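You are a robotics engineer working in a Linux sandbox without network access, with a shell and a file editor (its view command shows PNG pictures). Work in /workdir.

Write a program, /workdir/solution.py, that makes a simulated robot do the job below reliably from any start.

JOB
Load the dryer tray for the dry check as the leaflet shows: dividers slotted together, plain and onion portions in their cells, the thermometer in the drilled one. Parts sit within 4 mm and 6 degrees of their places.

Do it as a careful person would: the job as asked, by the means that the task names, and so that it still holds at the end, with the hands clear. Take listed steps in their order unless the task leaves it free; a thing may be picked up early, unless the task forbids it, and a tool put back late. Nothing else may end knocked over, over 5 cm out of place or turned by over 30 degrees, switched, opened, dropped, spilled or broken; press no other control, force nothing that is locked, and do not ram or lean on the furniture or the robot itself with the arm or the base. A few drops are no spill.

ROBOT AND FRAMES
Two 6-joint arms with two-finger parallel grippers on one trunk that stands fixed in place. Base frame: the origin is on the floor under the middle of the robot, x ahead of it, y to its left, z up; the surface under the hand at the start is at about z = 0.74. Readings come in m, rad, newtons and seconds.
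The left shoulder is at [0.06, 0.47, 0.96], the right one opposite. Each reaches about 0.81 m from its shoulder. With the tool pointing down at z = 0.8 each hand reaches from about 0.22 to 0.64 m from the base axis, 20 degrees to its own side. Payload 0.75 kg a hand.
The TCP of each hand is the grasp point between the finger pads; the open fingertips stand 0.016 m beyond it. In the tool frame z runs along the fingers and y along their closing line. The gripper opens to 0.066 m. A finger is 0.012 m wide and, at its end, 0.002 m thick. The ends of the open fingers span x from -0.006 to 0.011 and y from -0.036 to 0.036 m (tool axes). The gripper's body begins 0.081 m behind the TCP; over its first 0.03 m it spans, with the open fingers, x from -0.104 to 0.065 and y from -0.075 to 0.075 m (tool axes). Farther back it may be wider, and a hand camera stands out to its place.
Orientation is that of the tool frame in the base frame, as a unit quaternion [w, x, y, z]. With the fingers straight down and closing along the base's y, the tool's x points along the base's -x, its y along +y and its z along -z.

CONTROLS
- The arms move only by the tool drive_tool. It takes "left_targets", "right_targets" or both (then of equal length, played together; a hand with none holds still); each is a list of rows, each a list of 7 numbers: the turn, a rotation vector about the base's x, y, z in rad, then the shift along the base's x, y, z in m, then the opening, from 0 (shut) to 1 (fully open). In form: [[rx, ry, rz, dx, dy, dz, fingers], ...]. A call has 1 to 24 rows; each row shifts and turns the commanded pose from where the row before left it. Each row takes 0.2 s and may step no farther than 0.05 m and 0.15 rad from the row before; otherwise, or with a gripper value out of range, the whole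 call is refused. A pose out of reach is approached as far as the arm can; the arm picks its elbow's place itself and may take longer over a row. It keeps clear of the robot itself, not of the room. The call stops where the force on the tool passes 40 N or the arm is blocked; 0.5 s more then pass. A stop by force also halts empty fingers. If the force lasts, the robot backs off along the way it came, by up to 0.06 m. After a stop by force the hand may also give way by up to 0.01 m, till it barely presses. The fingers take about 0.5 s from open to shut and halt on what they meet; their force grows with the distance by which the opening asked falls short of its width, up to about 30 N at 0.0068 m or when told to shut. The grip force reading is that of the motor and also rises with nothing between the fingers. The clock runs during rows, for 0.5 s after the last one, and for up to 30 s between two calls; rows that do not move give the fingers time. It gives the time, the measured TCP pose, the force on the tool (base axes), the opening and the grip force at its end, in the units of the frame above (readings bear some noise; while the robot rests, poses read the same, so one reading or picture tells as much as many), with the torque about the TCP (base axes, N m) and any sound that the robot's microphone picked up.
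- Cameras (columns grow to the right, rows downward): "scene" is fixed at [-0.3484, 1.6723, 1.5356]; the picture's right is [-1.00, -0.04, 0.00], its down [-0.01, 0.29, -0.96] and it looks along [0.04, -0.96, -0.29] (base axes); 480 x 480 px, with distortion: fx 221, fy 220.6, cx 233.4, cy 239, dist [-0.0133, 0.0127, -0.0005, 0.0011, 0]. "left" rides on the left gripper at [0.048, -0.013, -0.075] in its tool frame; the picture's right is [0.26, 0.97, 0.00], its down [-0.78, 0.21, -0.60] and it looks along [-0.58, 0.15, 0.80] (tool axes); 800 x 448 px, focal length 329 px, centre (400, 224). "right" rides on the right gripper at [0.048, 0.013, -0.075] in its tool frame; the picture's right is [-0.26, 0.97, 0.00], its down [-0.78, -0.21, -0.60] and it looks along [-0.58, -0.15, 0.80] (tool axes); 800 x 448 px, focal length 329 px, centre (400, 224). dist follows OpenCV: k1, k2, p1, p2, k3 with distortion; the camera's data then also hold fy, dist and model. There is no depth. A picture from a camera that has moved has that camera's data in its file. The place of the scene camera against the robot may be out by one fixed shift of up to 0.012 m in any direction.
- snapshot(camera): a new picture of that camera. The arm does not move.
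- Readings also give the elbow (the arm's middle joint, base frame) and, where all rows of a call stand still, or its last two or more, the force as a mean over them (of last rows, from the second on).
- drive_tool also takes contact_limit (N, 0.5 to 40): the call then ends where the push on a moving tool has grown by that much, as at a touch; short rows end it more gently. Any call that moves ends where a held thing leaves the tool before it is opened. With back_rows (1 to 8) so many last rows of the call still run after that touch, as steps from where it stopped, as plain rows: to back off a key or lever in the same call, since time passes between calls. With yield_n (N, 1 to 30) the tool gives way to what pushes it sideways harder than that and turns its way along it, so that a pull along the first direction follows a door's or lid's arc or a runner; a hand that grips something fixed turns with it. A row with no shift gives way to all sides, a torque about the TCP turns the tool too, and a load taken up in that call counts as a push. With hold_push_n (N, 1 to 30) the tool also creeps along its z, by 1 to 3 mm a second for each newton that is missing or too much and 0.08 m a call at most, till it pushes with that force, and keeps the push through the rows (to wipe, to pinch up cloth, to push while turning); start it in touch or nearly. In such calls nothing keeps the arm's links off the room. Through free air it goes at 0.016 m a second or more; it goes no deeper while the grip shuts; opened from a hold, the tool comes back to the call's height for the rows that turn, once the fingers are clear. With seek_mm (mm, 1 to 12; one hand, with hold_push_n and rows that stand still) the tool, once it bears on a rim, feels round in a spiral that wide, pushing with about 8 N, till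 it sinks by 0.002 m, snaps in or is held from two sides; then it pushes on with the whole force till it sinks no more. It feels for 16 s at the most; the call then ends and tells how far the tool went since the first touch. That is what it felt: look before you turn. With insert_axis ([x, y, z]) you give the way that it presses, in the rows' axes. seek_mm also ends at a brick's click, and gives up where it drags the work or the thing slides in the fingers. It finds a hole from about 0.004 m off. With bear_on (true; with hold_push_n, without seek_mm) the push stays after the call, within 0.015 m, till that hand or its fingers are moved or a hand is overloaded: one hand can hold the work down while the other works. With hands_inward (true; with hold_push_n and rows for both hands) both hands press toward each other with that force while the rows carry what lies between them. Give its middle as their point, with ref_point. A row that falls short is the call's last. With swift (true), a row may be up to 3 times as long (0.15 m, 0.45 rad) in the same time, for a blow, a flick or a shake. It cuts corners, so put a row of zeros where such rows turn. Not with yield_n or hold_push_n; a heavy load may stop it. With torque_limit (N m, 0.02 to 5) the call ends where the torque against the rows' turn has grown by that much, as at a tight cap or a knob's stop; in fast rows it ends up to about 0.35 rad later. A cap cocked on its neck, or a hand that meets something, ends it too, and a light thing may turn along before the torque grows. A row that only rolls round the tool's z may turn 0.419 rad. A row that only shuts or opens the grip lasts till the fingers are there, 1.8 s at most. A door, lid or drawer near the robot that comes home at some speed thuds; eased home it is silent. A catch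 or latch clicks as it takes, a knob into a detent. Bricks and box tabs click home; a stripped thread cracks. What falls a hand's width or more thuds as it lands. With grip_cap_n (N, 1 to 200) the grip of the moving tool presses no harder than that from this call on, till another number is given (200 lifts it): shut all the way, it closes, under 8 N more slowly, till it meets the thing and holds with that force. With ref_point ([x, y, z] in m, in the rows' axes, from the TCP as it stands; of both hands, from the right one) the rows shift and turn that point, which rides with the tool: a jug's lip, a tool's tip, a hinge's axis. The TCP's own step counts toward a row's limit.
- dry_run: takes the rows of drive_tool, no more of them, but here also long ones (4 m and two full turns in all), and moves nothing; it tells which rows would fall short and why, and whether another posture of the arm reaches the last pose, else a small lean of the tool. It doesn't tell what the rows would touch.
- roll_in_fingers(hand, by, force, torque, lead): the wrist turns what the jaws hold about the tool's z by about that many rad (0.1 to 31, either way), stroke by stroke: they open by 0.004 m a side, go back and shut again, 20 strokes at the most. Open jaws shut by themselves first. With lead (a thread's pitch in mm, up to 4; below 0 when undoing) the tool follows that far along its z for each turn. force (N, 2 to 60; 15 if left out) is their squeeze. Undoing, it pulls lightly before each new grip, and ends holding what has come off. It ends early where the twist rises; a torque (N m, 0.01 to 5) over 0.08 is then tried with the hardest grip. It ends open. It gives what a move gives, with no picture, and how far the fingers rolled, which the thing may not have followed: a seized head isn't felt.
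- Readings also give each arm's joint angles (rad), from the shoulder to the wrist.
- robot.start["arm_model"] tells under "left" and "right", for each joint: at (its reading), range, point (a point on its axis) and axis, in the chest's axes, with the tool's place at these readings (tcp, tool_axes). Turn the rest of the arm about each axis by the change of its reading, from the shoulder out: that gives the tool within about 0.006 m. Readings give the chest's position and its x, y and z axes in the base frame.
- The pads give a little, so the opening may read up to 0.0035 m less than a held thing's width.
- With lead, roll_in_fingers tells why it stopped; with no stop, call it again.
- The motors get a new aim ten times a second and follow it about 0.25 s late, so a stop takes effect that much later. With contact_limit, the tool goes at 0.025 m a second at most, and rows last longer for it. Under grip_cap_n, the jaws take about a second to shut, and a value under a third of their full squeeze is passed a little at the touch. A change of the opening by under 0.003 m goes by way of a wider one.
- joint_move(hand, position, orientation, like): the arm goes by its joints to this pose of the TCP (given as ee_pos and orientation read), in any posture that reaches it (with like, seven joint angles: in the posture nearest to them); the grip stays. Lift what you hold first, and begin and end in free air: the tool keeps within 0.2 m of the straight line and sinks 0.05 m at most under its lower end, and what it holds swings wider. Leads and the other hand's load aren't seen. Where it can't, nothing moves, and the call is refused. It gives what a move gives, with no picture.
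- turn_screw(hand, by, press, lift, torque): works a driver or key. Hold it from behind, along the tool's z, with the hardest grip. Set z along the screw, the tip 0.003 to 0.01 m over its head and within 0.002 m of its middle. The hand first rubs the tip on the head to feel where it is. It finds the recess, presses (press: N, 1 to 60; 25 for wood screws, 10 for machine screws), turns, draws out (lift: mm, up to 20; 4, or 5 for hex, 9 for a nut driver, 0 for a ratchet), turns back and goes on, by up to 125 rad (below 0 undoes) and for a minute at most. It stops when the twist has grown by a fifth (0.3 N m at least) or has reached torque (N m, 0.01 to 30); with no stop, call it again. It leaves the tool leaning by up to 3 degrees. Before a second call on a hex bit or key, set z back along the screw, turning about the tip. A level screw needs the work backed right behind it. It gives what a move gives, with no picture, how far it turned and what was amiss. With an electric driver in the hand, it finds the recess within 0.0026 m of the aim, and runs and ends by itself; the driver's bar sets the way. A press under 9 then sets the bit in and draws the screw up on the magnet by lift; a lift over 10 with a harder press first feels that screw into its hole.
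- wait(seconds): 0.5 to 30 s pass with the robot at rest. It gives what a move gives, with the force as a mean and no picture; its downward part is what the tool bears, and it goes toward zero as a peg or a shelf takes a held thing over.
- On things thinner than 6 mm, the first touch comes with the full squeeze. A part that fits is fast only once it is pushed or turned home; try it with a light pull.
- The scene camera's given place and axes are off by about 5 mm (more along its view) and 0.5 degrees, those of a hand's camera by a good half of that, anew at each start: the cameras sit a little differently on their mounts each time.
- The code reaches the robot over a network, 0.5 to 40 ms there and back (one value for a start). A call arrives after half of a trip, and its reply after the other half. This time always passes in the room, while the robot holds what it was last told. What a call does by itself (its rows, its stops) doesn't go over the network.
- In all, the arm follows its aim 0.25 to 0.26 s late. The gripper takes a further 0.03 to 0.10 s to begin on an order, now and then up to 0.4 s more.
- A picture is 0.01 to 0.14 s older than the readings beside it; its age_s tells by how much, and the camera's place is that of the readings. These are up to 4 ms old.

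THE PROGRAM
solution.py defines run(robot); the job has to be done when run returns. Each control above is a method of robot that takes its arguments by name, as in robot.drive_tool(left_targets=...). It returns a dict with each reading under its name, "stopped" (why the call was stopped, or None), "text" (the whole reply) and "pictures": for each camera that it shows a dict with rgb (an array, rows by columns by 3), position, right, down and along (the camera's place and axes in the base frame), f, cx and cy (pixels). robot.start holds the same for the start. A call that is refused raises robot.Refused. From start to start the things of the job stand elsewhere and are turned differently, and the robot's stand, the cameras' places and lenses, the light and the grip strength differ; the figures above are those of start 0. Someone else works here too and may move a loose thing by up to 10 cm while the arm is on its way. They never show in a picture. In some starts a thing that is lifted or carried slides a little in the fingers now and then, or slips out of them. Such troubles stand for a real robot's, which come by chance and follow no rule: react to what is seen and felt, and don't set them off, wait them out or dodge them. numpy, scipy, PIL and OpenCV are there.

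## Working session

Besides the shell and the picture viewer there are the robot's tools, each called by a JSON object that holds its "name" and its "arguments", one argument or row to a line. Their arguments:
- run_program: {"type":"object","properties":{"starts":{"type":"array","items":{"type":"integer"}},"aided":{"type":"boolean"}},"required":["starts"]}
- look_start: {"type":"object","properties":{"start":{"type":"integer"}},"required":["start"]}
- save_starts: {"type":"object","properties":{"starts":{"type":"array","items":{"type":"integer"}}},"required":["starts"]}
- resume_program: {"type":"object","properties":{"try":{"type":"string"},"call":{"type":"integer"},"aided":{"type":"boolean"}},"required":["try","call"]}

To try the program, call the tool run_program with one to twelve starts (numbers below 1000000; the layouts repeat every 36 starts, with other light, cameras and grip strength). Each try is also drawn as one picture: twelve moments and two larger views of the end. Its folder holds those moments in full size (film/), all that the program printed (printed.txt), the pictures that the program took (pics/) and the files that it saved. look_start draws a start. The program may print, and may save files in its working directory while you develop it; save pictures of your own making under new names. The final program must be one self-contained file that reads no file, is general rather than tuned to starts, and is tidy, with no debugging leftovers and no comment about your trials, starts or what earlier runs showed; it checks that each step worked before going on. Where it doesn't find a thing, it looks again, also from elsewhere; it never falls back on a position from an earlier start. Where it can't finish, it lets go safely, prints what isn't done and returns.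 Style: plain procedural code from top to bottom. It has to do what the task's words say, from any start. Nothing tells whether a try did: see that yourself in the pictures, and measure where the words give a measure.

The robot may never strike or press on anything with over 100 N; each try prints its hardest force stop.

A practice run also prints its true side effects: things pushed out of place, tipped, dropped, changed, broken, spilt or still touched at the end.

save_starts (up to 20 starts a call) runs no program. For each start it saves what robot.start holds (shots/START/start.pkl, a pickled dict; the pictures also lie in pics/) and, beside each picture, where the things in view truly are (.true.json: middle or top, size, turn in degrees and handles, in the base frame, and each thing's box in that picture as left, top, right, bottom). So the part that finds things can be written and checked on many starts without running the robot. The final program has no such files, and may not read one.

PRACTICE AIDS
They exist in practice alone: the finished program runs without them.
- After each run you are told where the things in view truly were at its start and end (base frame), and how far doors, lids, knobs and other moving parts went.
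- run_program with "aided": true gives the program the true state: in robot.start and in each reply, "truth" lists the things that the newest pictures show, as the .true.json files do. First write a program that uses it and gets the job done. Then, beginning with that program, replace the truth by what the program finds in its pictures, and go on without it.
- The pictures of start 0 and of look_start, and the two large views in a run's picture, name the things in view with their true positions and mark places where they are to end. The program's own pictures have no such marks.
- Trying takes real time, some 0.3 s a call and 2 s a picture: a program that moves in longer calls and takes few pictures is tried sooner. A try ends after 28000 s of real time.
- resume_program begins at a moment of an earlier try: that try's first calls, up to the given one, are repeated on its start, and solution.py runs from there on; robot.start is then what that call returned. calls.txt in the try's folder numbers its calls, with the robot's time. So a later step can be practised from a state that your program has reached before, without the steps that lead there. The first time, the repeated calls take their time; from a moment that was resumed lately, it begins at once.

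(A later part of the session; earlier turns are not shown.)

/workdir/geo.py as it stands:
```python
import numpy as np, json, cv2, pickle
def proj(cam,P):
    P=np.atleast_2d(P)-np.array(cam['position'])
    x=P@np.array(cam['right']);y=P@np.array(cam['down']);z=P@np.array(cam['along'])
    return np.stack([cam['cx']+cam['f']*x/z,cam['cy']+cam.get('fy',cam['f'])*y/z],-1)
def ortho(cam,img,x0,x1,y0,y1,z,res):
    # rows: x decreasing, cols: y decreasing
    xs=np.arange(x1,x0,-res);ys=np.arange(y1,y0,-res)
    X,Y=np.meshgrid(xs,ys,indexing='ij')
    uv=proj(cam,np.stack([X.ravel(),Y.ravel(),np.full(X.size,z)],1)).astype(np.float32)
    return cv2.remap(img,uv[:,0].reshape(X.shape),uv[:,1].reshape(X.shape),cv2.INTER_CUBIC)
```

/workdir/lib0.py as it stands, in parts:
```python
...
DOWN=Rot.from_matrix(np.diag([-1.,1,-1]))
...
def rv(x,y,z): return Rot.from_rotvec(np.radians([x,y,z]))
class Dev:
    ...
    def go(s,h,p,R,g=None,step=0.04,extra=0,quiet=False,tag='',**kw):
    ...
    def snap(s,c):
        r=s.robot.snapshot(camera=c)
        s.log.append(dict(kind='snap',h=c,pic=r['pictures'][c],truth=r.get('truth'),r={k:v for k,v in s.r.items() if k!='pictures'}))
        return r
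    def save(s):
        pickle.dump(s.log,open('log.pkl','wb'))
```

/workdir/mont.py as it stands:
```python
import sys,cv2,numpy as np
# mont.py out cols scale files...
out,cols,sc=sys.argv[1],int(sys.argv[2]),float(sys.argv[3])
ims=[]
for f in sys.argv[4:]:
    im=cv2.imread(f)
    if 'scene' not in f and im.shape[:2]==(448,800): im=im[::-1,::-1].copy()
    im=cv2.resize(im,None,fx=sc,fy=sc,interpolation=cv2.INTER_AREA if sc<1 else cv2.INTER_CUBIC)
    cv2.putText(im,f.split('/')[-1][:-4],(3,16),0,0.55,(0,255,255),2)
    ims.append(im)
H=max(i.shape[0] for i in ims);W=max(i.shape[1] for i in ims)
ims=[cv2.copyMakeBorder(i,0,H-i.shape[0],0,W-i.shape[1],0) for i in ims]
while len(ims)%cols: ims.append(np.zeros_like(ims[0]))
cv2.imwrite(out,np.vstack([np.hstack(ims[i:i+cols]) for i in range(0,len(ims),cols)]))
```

```bash
cd /workdir; P=runs/005_start5/pics; python3 mont.py v/a.png 4 0.5 $(ls $P/*_left.png | tail -40 | head -32)
```

```text
(no output)
```

View /workdir/v/a.png

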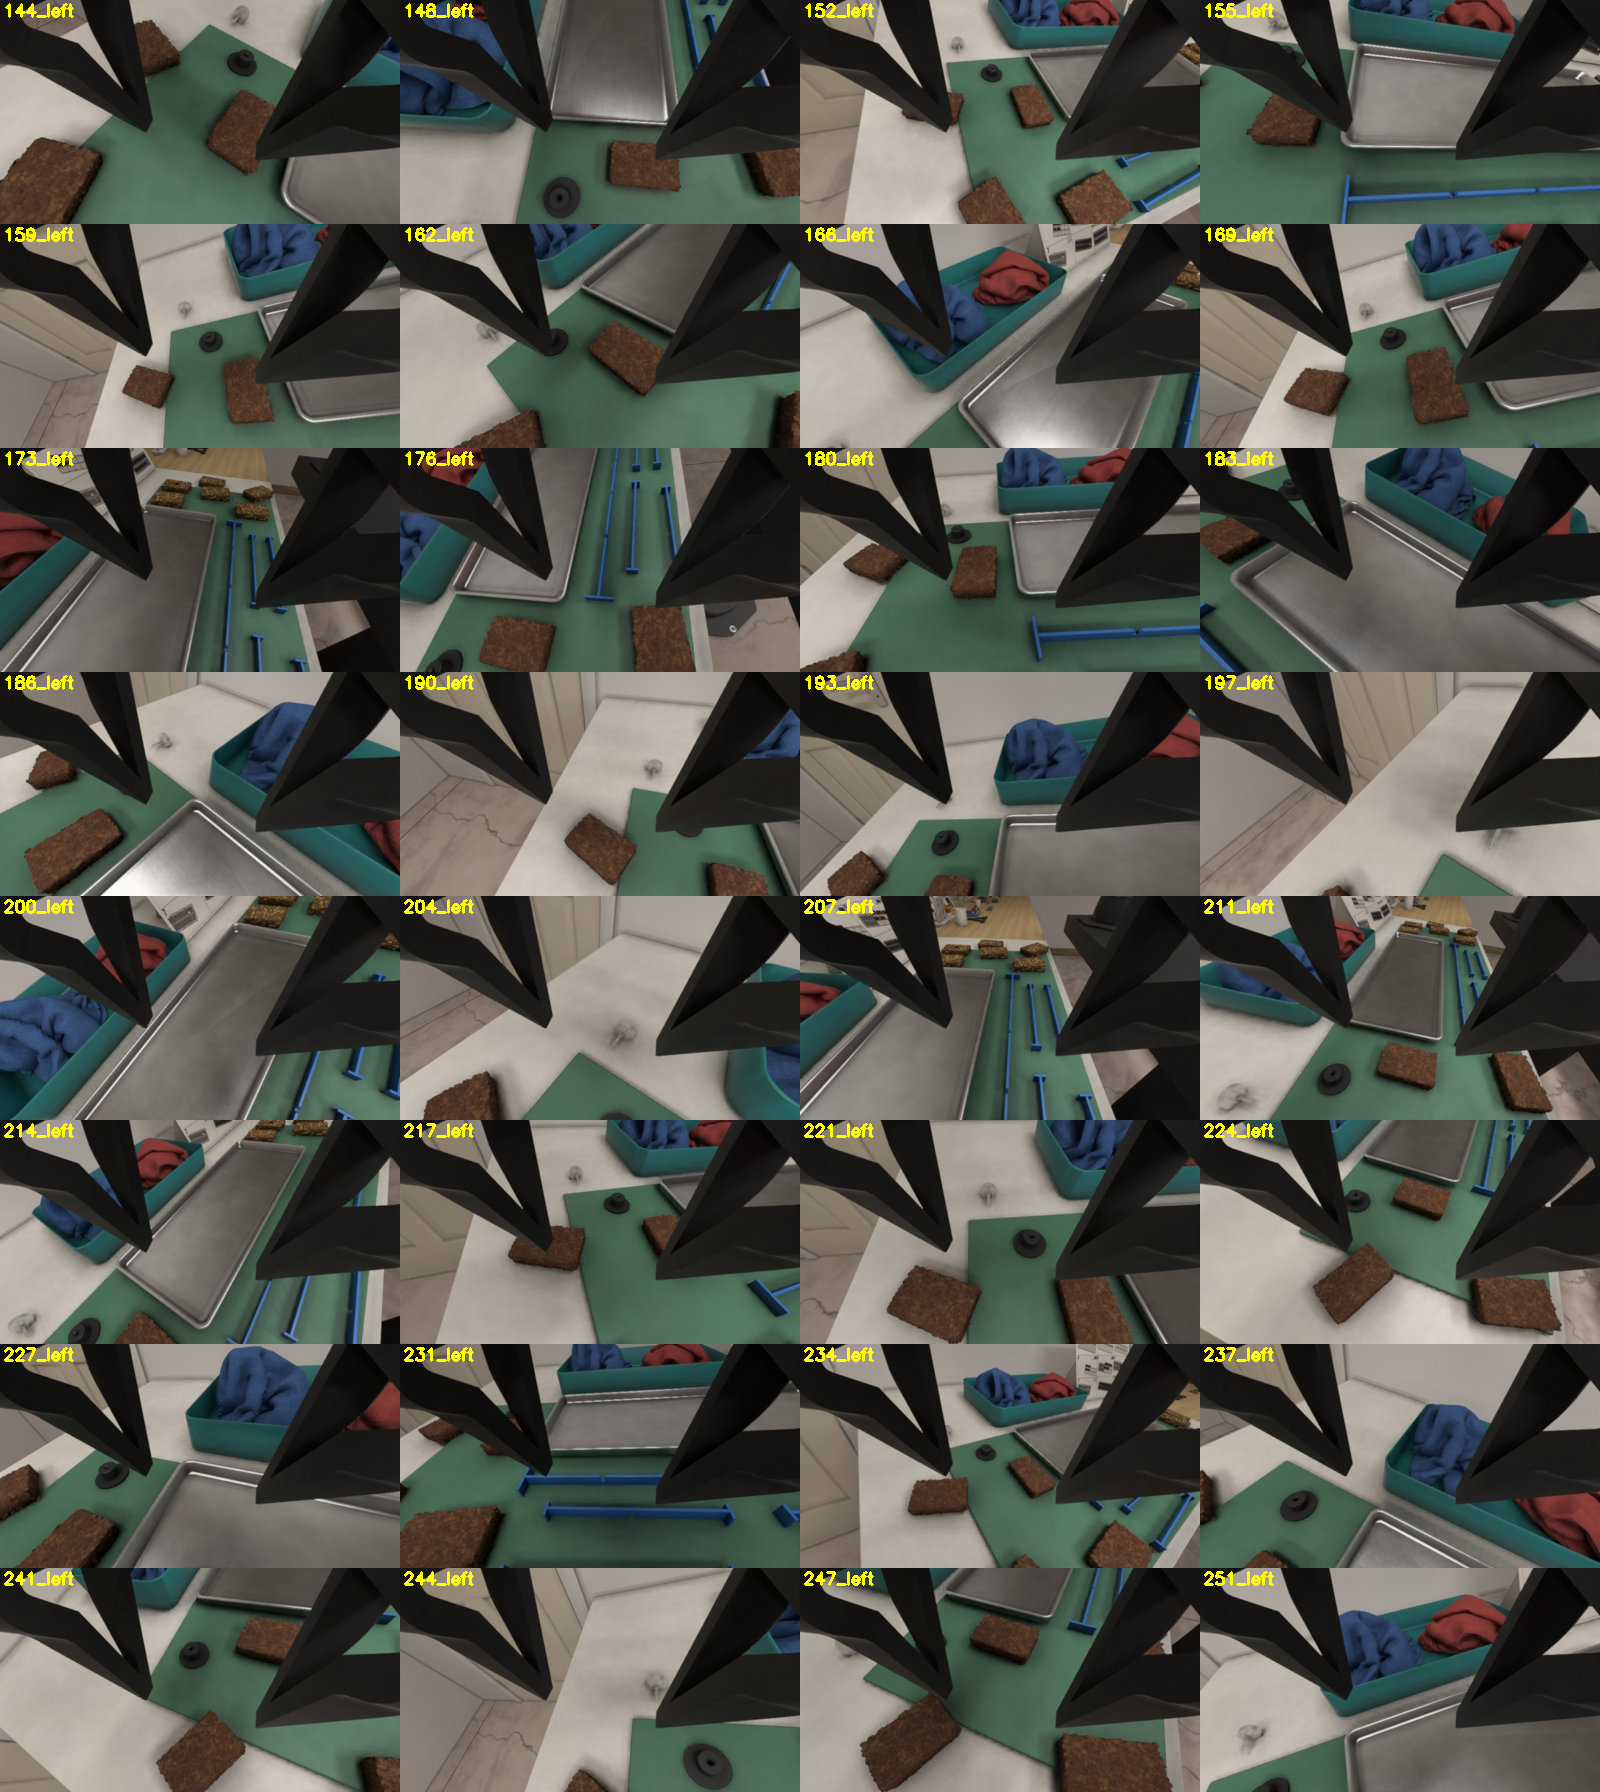

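```bash
cd /workdir; cat > ov.py <<'E'
import numpy as np,cv2,pickle
from geo import *
def boxedges(c,size,yaw):
    a=np.radians(yaw);R=np.array([[np.cos(a),-np.sin(a),0],[np.sin(a),np.cos(a),0],[0,0,1]])
    E=[]
    s=np.array(size)/2
    for z in(1,):
        P=[np.array(c)+R@(s*[x,y,z]) for x,y in[(1,1),(1,-1),(-1,-1),(-1,1)]]
        E+=[(P[i],P[(i+1)%4]) for i in range(4)]
    return E
def draw(im,cam,E,col=(0,255,255)):
    for a,b in E:
        P=a+(b-a)*np.linspace(0,1,60)[:,None]
        P=P[(P-cam['position'])@cam['along']>0.02]
        if len(P)<2: continue
        uv=proj(cam,P)
        cv2.polylines(im,[np.round(uv*16).astype(np.int32)],False,col,1,cv2.LINE_AA,4)
E
python3 - <<'E'
from ov import *
L=pickle.load(open('runs/005_start5/log.pkl','rb'))
S=[e for e in L if e['kind']=='snap']
out=[]
for k in [9,11,15,17,18,29,32,33]:
    e=S[k];im=np.ascontiguousarray(e['pic']['rgb'][:,:,::-1])
    E=boxedges([0.453,0.02,0.744],[0.9,0.375,0.008],-90)
    for t in e['truth']['things'] if isinstance(e['truth'],dict) else e['truth']:
        E+=boxedges(t['centre'],t['size'],t['yaw'])
    draw(im,e['pic'],E)
    out.append(im[::-1,::-1])
cv2.imwrite('v/a.png',np.vstack([np.hstack(out[i:i+2]) for i in range(0,8,2)]))
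print(S[9]['truth'])
E
```

```text
[{'name': 'dryer tray', 'centre': [0.529, 0.02, 0.758], 'size': [0.52, 0.204, 0.021], 'yaw': -90.0, 'tilt': 0, 'foot_top_z': [0.748, 0.769]}, {'name': 'long divider', 'centre': [0.38, 0.02, 0.756], 'size': [0.498, 0.04, 0.016], 'yaw': -90.0, 'tilt': 0, 'foot_top_z': [0.748, 0.764]}, {'name': 'cross divider', 'centre': [0.281, 0.155, 0.756], 'size': [0.183, 0.016, 0.016], 'yaw': 92.0, 'tilt': 0, 'foot_top_z': [0.748, 0.764]}, {'name': 'cross divider', 'centre': [0.297, -0.095, 0.756], 'size': [0.183, 0.016, 0.016], 'yaw': -90.0, 'tilt': 0, 'foot_top_z': [0.748, 0.764]}, {'name': 'cross divider', 'centre': [0.338, 0.135, 0.756], 'size': [0.183, 0.016, 0.016], 'yaw': -90.0, 'tilt': 0, 'foot_top_z': [0.748, 0.764]}, {'name': 'cross divider', 'centre': [0.338, -0.095, 0.756], 'size': [0.183, 0.016, 0.016], 'yaw': -90.0, 'tilt': 0, 'foot_top_z': [0.748, 0.764]}, {'name': 'plain beef portion', 'centre': [0.303, 0.317, 0.759], 'size': [0.09, 0.058, 0.022], 'yaw': 98.0, 'tilt': 0, 'foot_top_z': [0.748, 0.77]}, {'name': 'plain beef portion', 'centre': [0.323, 0.453, 0.759], 'size': [0.09, 0.058, 0.022], 'yaw': 17.0, 'tilt': 0, 'foot_top_z': [0.748, 0.77]}, {'name': 'plain beef portion', 'centre': [0.481, 0.335, 0.759], 'size': [0.09, 0.058, 0.022], 'yaw': -2.0, 'tilt': 0, 'foot_top_z': [0.748, 0.77]}, {'name': 'plain beef portion', 'centre': [0.515, 0.504, 0.756], 'size': [0.09, 0.058, 0.022], 'yaw': 64.0, 'tilt': 6, 'foot_top_z': [0.74, 0.772]}, {'name': 'onion beef portion', 'centre': [0.336, -0.295, 0.759], 'size': [0.09, 0.058, 0.022], 'yaw': 3.0, 'tilt': 0, 'foot_top_z': [0.748, 0.77]}, {'name': 'onion beef portion', 'centre': [0.311, -0.412, 0.759], 'size': [0.09, 0.058, 0.022], 'yaw': -138.0, 'tilt': 0, 'foot_top_z': [0.748, 0.77]}, {'name':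 'onion beef portion', 'centre': [0.446, -0.372, 0.759], 'size': [0.09, 0.058, 0.022], 'yaw': 7.0, 'tilt': 0, 'foot_top_z': [0.748, 0.77]}, {'name': 'onion beef portion', 'centre': [0.469, -0.468, 0.751], 'size': [0.09, 0.058, 0.022], 'yaw': 171.0, 'tilt': 0, 'foot_top_z': [0.74, 0.762]}, {'name': 'onion beef portion', 'centre': [0.576, -0.295, 0.759], 'size': [0.09, 0.058, 0.022], 'yaw': 3.0, 'tilt': 0, 'foot_top_z': [0.748, 0.77]}, {'name': 'drilled onion portion', 'centre': [0.576, -0.385, 0.759], 'size': [0.09, 0.058, 0.022], 'yaw': -2.0, 'tilt': 0, 'foot_top_z': [0.748, 0.77]}]
```

View /workdir/v/a.png

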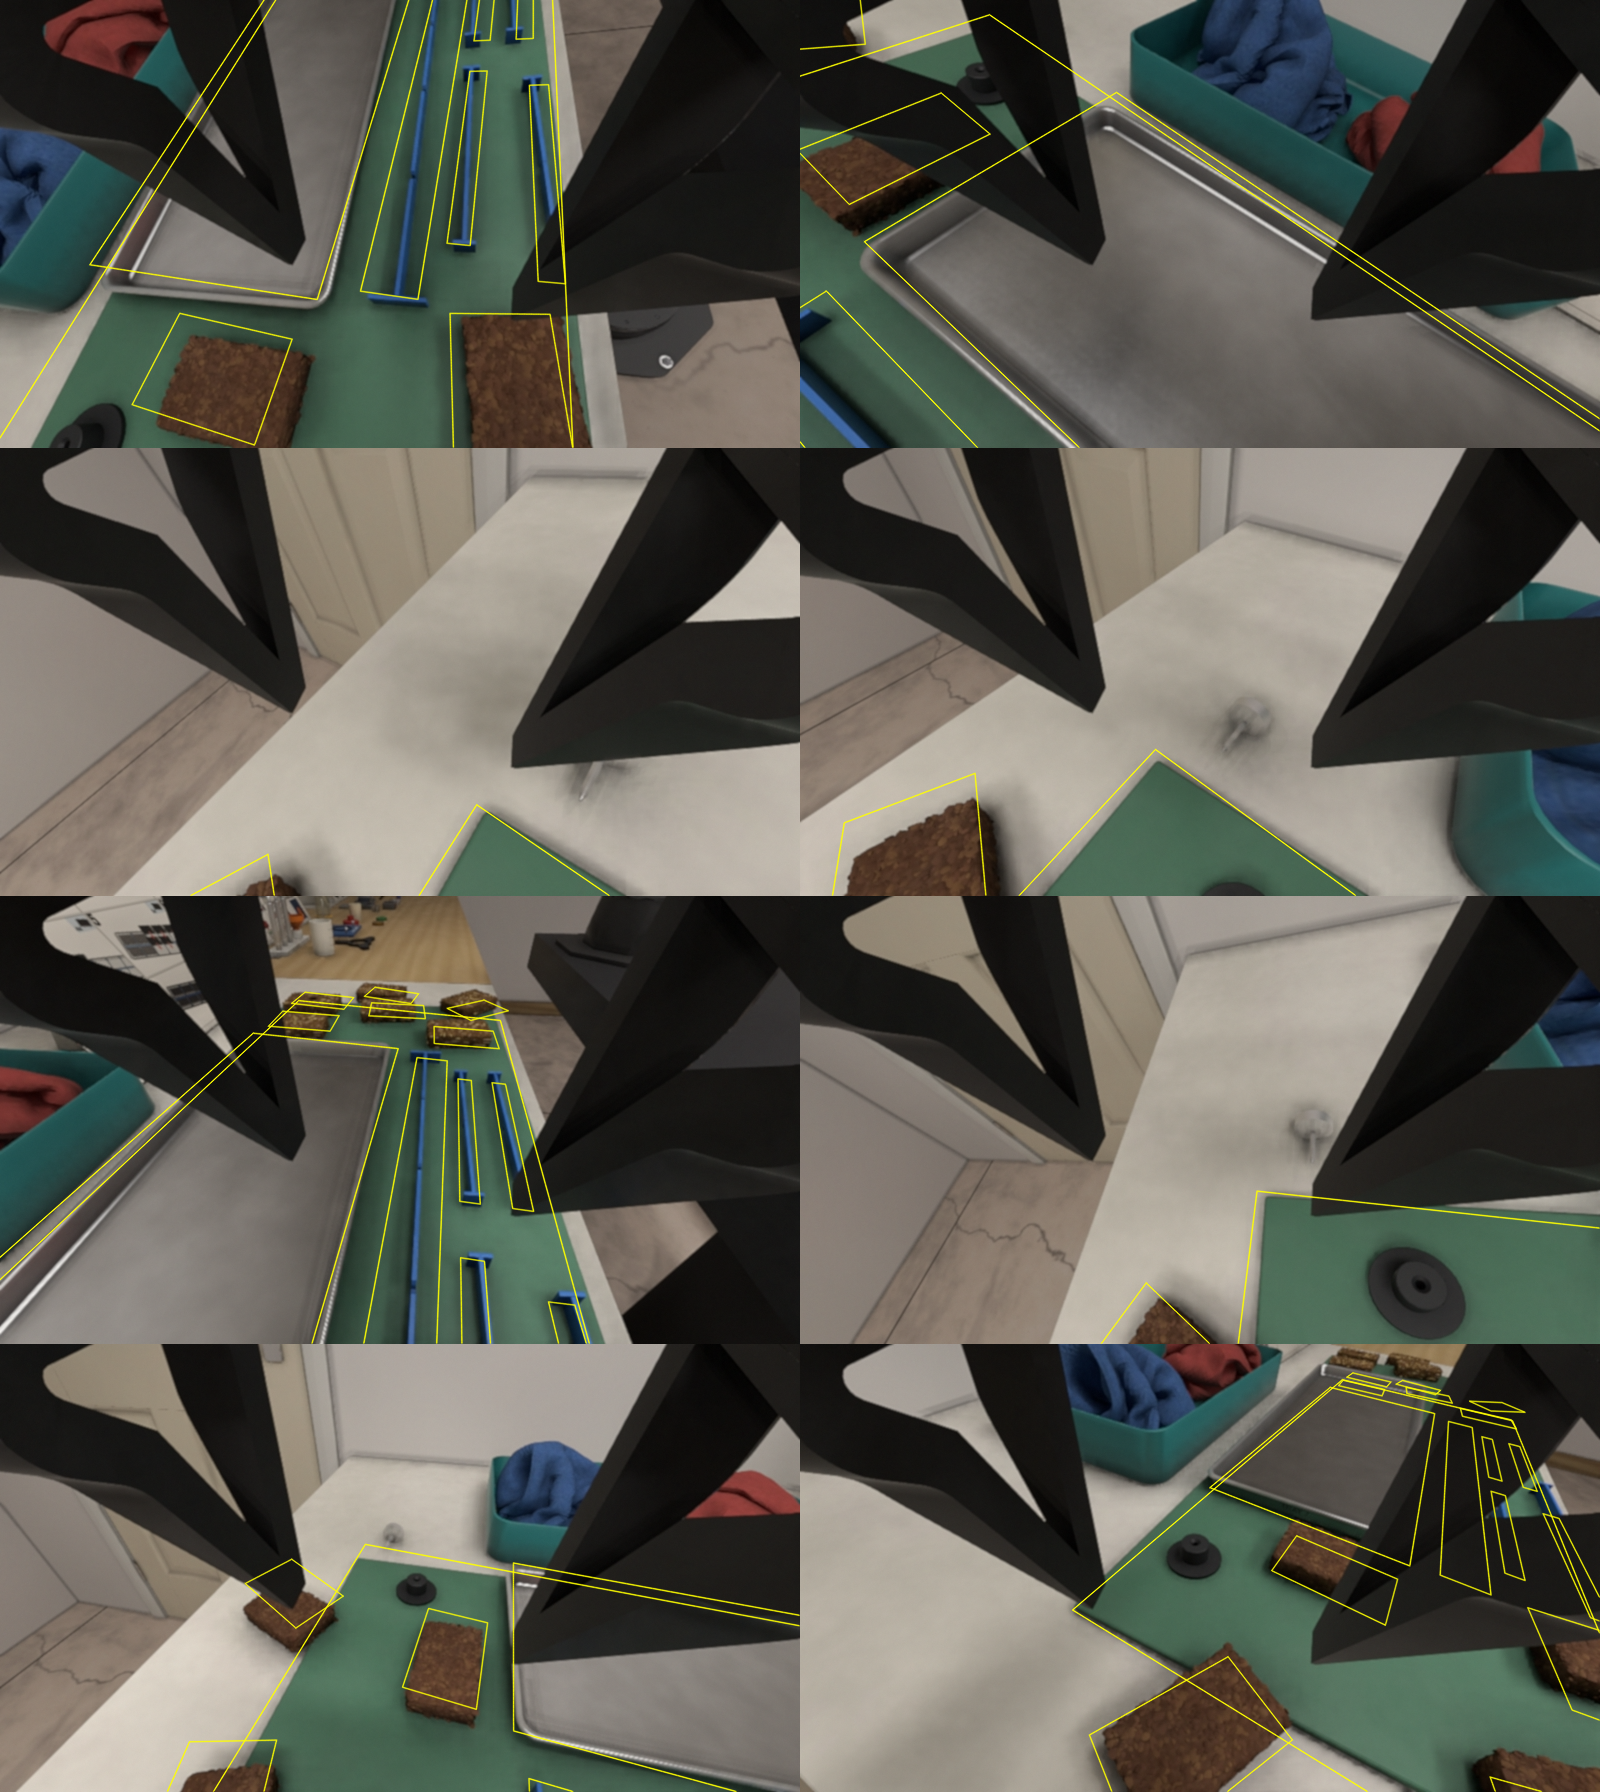

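```bash
cd /workdir; cat > exp2.py <<'E'
def run(robot):
    D=Dev(robot); h='right'
    def S(p,R,g=1):
        D.go(h,p,R,g); D.snap(h)
    S([0.44,-0.08,0.83],DOWN)
    S([0.44,-0.08,0.80],DOWN)
    S([0.405,-0.08,0.80],DOWN)
    S([0.40,-0.05,0.80],rv(0,-25,0)*DOWN)
    S([0.36,-0.045,0.80],rv(0,-25,0)*DOWN)
    S([0.33,-0.045,0.80],rv(0,-25,0)*DOWN)
    S([0.44,-0.18,0.80],DOWN)
    S([0.49,-0.18,0.81],DOWN)
    S([0.49,-0.20,0.81],rv(0,0,90)*DOWN)
    S([0.43,-0.20,0.80],rv(0,0,90)*DOWN)
    S([0.43,-0.08,0.80],rv(0,0,90)*DOWN)
    S([0.37,-0.13,0.80],rv(0,0,90)*DOWN)
    S([0.50,-0.15,0.84],rv(0,0,-90)*DOWN)
    S([0.50,-0.18,0.81],rv(0,0,-90)*DOWN)
    S([0.60,-0.40,0.84],DOWN)
    S([0.645,-0.41,0.84],rv(0,10,0)*DOWN)
    S([0.645,-0.41,0.815],rv(0,0,0)*DOWN)
    S([0.50,-0.10,0.86],DOWN,0)
    D.go(h,[0.51,-0.10,0.80],DOWN,0)
    r=D.go(h,[0.51,-0.10,0.775],DOWN,0,step=0.005)
    D.snap(h)
    for x in(0.50,0.49,0.48,0.47,0.46):
        r=D.go(h,[x,-0.10,0.775],DOWN,0,step=0.005)
        r=D.snap(h)
        print([t for t in r['truth'] if 'tray' in t['name']])
    D.go(h,[0.475,-0.10,0.86],DOWN,0)
    r=robot.joint_move(hand=h,position=[0.45,-0.2,0.87],orientation=[0,0,1,0]);print(r['text'])
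    r=robot.joint_move(hand=h,position=[0.45,-0.2,0.875],orientation=[0,0,1,0]);print(r['t'],r['right_ee_pos'])
    r=robot.joint_move(hand=h,position=[0.45,-0.2,0.86],orientation=[0,0,1,0]);print(r['t'],r['right_ee_pos'])
    r=robot.dry_run(right_targets=[[0,0,0,0.3,0,0,1]]);print(r)
    D.save()
E
cat lib0.py exp2.py > solution.py
```

```text
(no output)
```

{"name": "run_program", "arguments": {
  "starts": [3],
  "aided": true
}}

```text
start 3: the program ran to its end; ended at 41 s after 54 calls; force stops 0; side effects: none; picture: runs/006_start3/film.png
truly, at the start (base frame, m): dryer tray middle [0.579, 0.07, 0.758], turned -90.0 degrees; long divider middle [0.431, 0.07, 0.756], turned -90.0 degrees; cross divider middle [0.348, 0.185, 0.756], turned -90.0 degrees; cross divider middle [0.348, -0.045, 0.756], turned -90.0 degrees; cross divider middle [0.388, 0.185, 0.756], turned -90.0 degrees; cross divider middle [0.388, -0.045, 0.756], turned -90.0 degrees; plain beef portion middle [0.462, 0.429, 0.759], turned 161.0 degrees; plain beef portion middle [0.359, 0.545, 0.756], turned 167.0 degrees; plain beef portion middle [0.716, 0.417, 0.755], turned 96.0 degrees; plain beef portion middle [0.59, 0.499, 0.759], turned -5.0 degrees; onion beef portion middle [0.386, -0.245, 0.759], turned 3.0 degrees; onion beef portion middle [0.35, -0.393, 0.757], turned 24.0 degrees; onion beef portion middle [0.506, -0.245, 0.759], turned -5.0 degrees; onion beef portion middle [0.453, -0.356, 0.759], turned 94.0 degrees; onion beef portion middle [0.626, -0.245, 0.759], turned 3.0 degrees; drilled onion portion middle [0.644, -0.412, 0.756], turned -36.0 degrees
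truly, at the end (base frame, m): dryer tray middle [0.549, 0.063, 0.758], turned -96.0 degrees; long divider middle [0.42, 0.071, 0.756], turned -94.0 degrees; cross divider middle [0.348, 0.185, 0.756], turned -90.0 degrees; cross divider middle [0.348, -0.045, 0.756], turned -90.0 degrees; cross divider middle [0.388, 0.185, 0.756], turned -90.0 degrees; cross divider middle [0.388, -0.045, 0.756], turned -90.0 degrees; plain beef portion middle [0.462, 0.429, 0.759], turned 161.0 degrees; plain beef portion middle [0.359, 0.545, 0.756], turned 167.0 degrees; plain beef portion middle [0.716, 0.417, 0.755], turned 96.0 degrees; plain beef portion middle [0.59, 0.499, 0.759], turned -5.0 degrees; onion beef portion middle [0.386, -0.245, 0.759], turned 3.0 degrees; onion beef portion middle [0.35, -0.393, 0.757], turned 24.0 degrees; onion beef portion middle [0.506, -0.245, 0.759], turned -5.0 degrees; onion beef portion middle [0.453, -0.356, 0.759], turned 94.0 degrees; onion beef portion middle [0.626, -0.245, 0.759], turned 3.0 degrees; button thermometer middle [0.529, 0.404, 0.757], turned 5.0 degrees
ts end (1 is at the shoulder); short by 0.157 m and 0.0 rad; no clear posture reaches the last pose from here)', 'truth': [{'name': 'dryer tray', 'centre': [0.549, 0.063, 0.758], 'size': [0.52, 0.204, 0.021], 'yaw': -96.0, 'tilt': 0, 'foot_top_z': [0.748, 0.769]}, {'name': 'long divider', 'centre': [0.42, 0.071, 0.756], 'size': [0.498, 0.04, 0.016], 'yaw': -94.0, 'tilt': 0, 'foot_top_z': [0.748, 0.764]}, {'name': 'cross divider', 'centre': [0.348, 0.185, 0.756], 'size': [0.183, 0.016, 0.016], 'yaw': -90.0, 'tilt': 0, 'foot_top_z': [0.748, 0.764]}, {'name': 'cross divider', 'centre': [0.348, -0.045, 0.756], 'size': [0.183, 0.016, 0.016], 'yaw': -90.0, 'tilt': 0, 'foot_top_z':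 [0.748, 0.764]}, {'name': 'cross divider', 'centre': [0.388, 0.185, 0.756], 'size': [0.183, 0.016, 0.016], 'yaw': -90.0, 'tilt': 0, 'foot_top_z': [0.748, 0.764]}, {'name': 'cross divider', 'centre': [0.388, -0.045, 0.756], 'size': [0.183, 0.016, 0.016], 'yaw': -90.0, 'tilt': 0, 'foot_top_z': [0.748, 0.764]}, {'name': 'plain beef portion', 'centre': [0.462, 0.429, 0.759], 'size': [0.09, 0.058, 0.022], 'yaw': 161.0, 'tilt': 0, 'foot_top_z': [0.748, 0.77]}, {'name': 'plain beef portion', 'centre': [0.359, 0.545, 0.756], 'size': [0.09, 0.058, 0.022], 'yaw': 167.0, 'tilt': 8, 'foot_top_z': [0.74, 0.772]}, {'name': 'plain beef portion', 'centre': [0.716, 0.417, 0.755], 'size': [0.09, 0.058, 0.022], 'yaw': 96.0, 'tilt': 8, 'foot_top_z': [0.74, 0.771]}, {'name': 'plain beef portion', 'centre': [0.59, 0.499, 0.759], 'size': [0.09, 0.058, 0.022], 'yaw': -5.0, 'tilt': 0, 'foot_top_z': [0.748, 0.77]}, {'name': 'onion beef portion', 'centre': [0.386, -0.245, 0.759], 'size': [0.09, 0.058, 0.022], 'yaw': 3.0, 'tilt': 0, 'foot_top_z': [0.748, 0.77]}, {'name': 'onion beef portion', 'centre': [0.35, -0.393, 0.757], 'size': [0.09, 0.058, 0.022], 'yaw': 24.0, 'tilt': 9, 'foot_top_z': [0.739, 0.775]}, {'name': 'onion beef portion', 'centre': [0.506, -0.245, 0.759], 'size': [0.09, 0.058, 0.022], 'yaw': -5.0, 'tilt': 0, 'foot_top_z': [0.748, 0.77]}, {'name': 'onion beef portion', 'centre': [0.453, -0.356, 0.759], 'size': [0.09, 0.058, 0.022], 'yaw': 94.0, 'tilt': 0, 'foot_top_z': [0.748, 0.77]}, {'name': 'onion beef portion', 'centre': [0.626, -0.245, 0.759], 'size': [0.09, 0.058, 0.022], 'yaw': 3.0, 'tilt': 0, 'foot_top_z': [0.748, 0.77]}, {'name': 'drilled onion portion', 'centre': [0.644, -0.412, 0.756], 'size': [0.09, 0.058, 0.022], 'yaw': -37.0, 'tilt': 6, 'foot_top_z': [0.74, 0.772]}],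 'pictures': {}}
```

```bash
cd /workdir; cut -c1-220 runs/006_start3/printed.txt; P=runs/006_start3/pics; python3 mont.py v/a.png 2 1 $(ls $P/*_right.png | tail -n +2 | head -8);  python3 mont.py v/b.png 2 1 $(ls $P/*_right.png | tail -n +10 | head -8)
```

```text
 right [ 0.44 -0.08  0.83] err [-6.7 -3.4  2.5] [-0.34  0.34  0.23] None F [-13.5, -13.3, 2.1] 0.0658 []
 right [ 0.44 -0.08  0.8 ] err [-2.8 -0.3  7. ] [ 0.34 -0.34  0.23] None F [2.9, 2.6, 4.4] 0.0658 []
 right [ 0.405 -0.08   0.8  ] err [ -4.7  -5.9 -15.9] [-1.37  1.26  0.34] None F [13.9, 16.0, -5.2] 0.0658 []
 right [ 0.4  -0.05  0.8 ] err [ -4.3  -7.1 -16.3] [-1.28  1.21 -0.05] None F [10.9, 16.1, -6.9] 0.0658 []
 right [ 0.36  -0.045  0.8  ] err [ -3.1  -6.1 -14.8] [-1.49  0.76  0.37] None F [7.6, 15.4, -6.8] 0.0658 []
 right [ 0.33  -0.045  0.8  ] err [ -2.5  -5.4 -13.5] [-1.49  0.63  0.37] None F [6.6, 15.4, -7.5] 0.0658 []
 right [ 0.44 -0.18  0.8 ] err [-5.5 -0.9  3.8] [ 0.34 -0.46  0.46] None F [-13.2, -9.2, 2.2] 0.0658 []
 right [ 0.49 -0.18  0.81] err [-5.7 -1.7  2.5] [ 0.46 -0.11  0.34] None F [-14.2, -9.5, 1.3] 0.0658 []
 right [ 0.49 -0.2   0.81] err [-3.4  0.4 -2.1] [ 0.    1.78 -0.32] None F [5.8, 5.0, 0.4] 0.0658 []
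 right [ 0.43 -0.2   0.8 ] err [-3.8 -4.7 -9.6] [-1.05  3.    0.  ] None F [14.2, 9.3, -5.2] 0.0658 []
 right [ 0.43 -0.08  0.8 ] err [-3.4 -5.   2.8] [-0.08  1.54  0.  ] None F [-13.0, -12.9, 1.7] 0.0658 []
 right [ 0.37 -0.13  0.8 ] err [ -2.4  -4.2 -10.6] [-1.3   2.59  0.08] None F [11.0, 11.9, -5.9] 0.0658 []
 right [ 0.5  -0.15  0.84] err [-3.9 -1.9  0.2] [-1.3  -0.16  0.49] None F [-18.5, -12.7, -0.6] 0.0658 []
 right [ 0.5  -0.18  0.81] err [-3.3 -1.3 -5.5] [-1.62  0.49 -0.  ] None F [11.4, 7.6, 0.0] 0.0658 []
 right [ 0.6  -0.4   0.84] err [-4.1  0.  -0.5] [ 0.8   0.11 -0.34] None F [-21.6, -3.1, 0.4] 0.0658 []
 right [ 0.645 -0.41   0.84 ] err [-12.6   2.9   1.5] [ 0.7  -2.89  0.05] None F [-0.7, -0.1, 1.8] 0.0658 ['right hand out of reach, approached as far as the arm can: row 2 (row 2: joint 2 at its end (1 is at the shoulde
 right [ 0.645 -0.41   0.815] err [-21.6  -0.1 -23.5] [ 0.46  0.34 -0.11] None F [28.2, 2.4, -5.3] 0.0658 []
 right [ 0.5  -0.1   0.86] err [-13.8  -1.1  -0.4] [ 0.34 -2.52  0.  ] None F [-18.9, -15.7, -0.5] 0.0 []
 right [ 0.51 -0.1   0.8 ] err [-15.    0.9   4.2] [ 0.34 -2.64 -0.11] None F [-2.3, -1.9, 4.3] 0.0 []
 right [ 0.51  -0.1    0.775] err [-13.9   1.7   4. ] [ 0.46 -2.75 -0.11] None F [4.0, 3.9, 5.4] 0.0 []
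 right [ 0.5   -0.1    0.775] err [-9.8 -4.7 -8.3] [-0.23 -2.52 -0.46] None F [20.8, 14.8, -2.4] 0.0 []
[{'name': 'dryer tray', 'centre': [0.576, 0.069, 0.758], 'size': [0.52, 0.204, 0.021], 'yaw': -91.0, 'tilt': 0, 'foot_top_z': [0.748, 0.769]}]
 right [ 0.49  -0.1    0.775] err [-7.9 -7.1 -9.4] [-0.46 -2.41 -0.69] None F [22.5, 14.8, -2.7] 0.0 []
[{'name': 'dryer tray', 'centre': [0.571, 0.068, 0.758], 'size': [0.52, 0.204, 0.021], 'yaw': -92.0, 'tilt': 0, 'foot_top_z': [0.748, 0.769]}]
 right [ 0.48  -0.1    0.775] err [-8.4 -7.3 -9.4] [-0.46 -2.41 -0.57] None F [22.0, 14.0, -2.5] 0.0 []
[{'name': 'dryer tray', 'centre': [0.564, 0.066, 0.758], 'size': [0.52, 0.204, 0.021], 'yaw': -93.0, 'tilt': 0, 'foot_top_z': [0.748, 0.769]}]
 right [ 0.47  -0.1    0.775] err [-7.9 -6.7 -9.3] [-0.57 -2.29 -0.57] None F [20.8, 13.9, -1.5] 0.0 []
[{'name': 'dryer tray', 'centre': [0.558, 0.065, 0.758], 'size': [0.52, 0.204, 0.021], 'yaw': -94.0, 'tilt': 0, 'foot_top_z': [0.748, 0.769]}]
 right [ 0.46  -0.1    0.775] err [-8.4 -5.7 -8.9] [-0.46 -2.41 -0.57] None F [20.2, 14.2, -1.5] 0.0 []
[{'name': 'dryer tray', 'centre': [0.552, 0.064, 0.758], 'size': [0.52, 0.204, 0.021], 'yaw': -95.0, 'tilt': 0, 'foot_top_z': [0.748, 0.769]}]
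 right [ 0.475 -0.1    0.86 ] err [-17.7  -2.6 -23.6] [-1.37 -1.03  0.  ] None F [-1.4, 0.5, -7.0] 0.0 []
t: 39.1
left_ee_pos: [0.3048, 0.181, 1.0731]
left_orientation: [-0.005, 0.0, 1.0, 0.002]
left_force: [-0.1, 0.9, -0.3]
left_ft_torque: [-0.02, -0.05, 0.04]
left_grip_width: 0.066
left_grip_force: 0.1
left_joint angles: [0.864, 0.073, 0.0, 1.438, 0.007, 1.641, 0.864]
left_elbow: [0.1124, 0.4063, 1.2526]
right_ee_pos: [0.4461, -0.2016, 0.85]
right_orientation: [-0.017, 0.0, 1.0, -0.013]
right_force: [14.9, 11.8, -3.0]
right_ft_torque: [-0.27, 0.23, 0.0]
right_grip_width: 0.0
right_grip_force: 25.6
right_joint angles: [0.607, 0.56, 0.0, 1.468, -0.002, 1.155, 0.607]
right_elbow: [0.2317, -0.3494, 1.1849]
chest position: [0.0001, -0.0, 0.9599]
chest axes: [[1.0, 0.0, 0.0], [0.0, 1.0, 0.0], [0.0, 0.0, 1.0]]
39.9 [0.4458, -0.2022, 0.8534]
40.6 [0.447, -0.2015, 0.8502]
{'stopped': None, 'text': 'right hand would fall short: row 1 (row 1: joint 2 at its end (1 is at the shoulder); short by 0.157 m and 0.0 rad; no clear posture reaches the last pose from here)', 'right hand would fall sh
```

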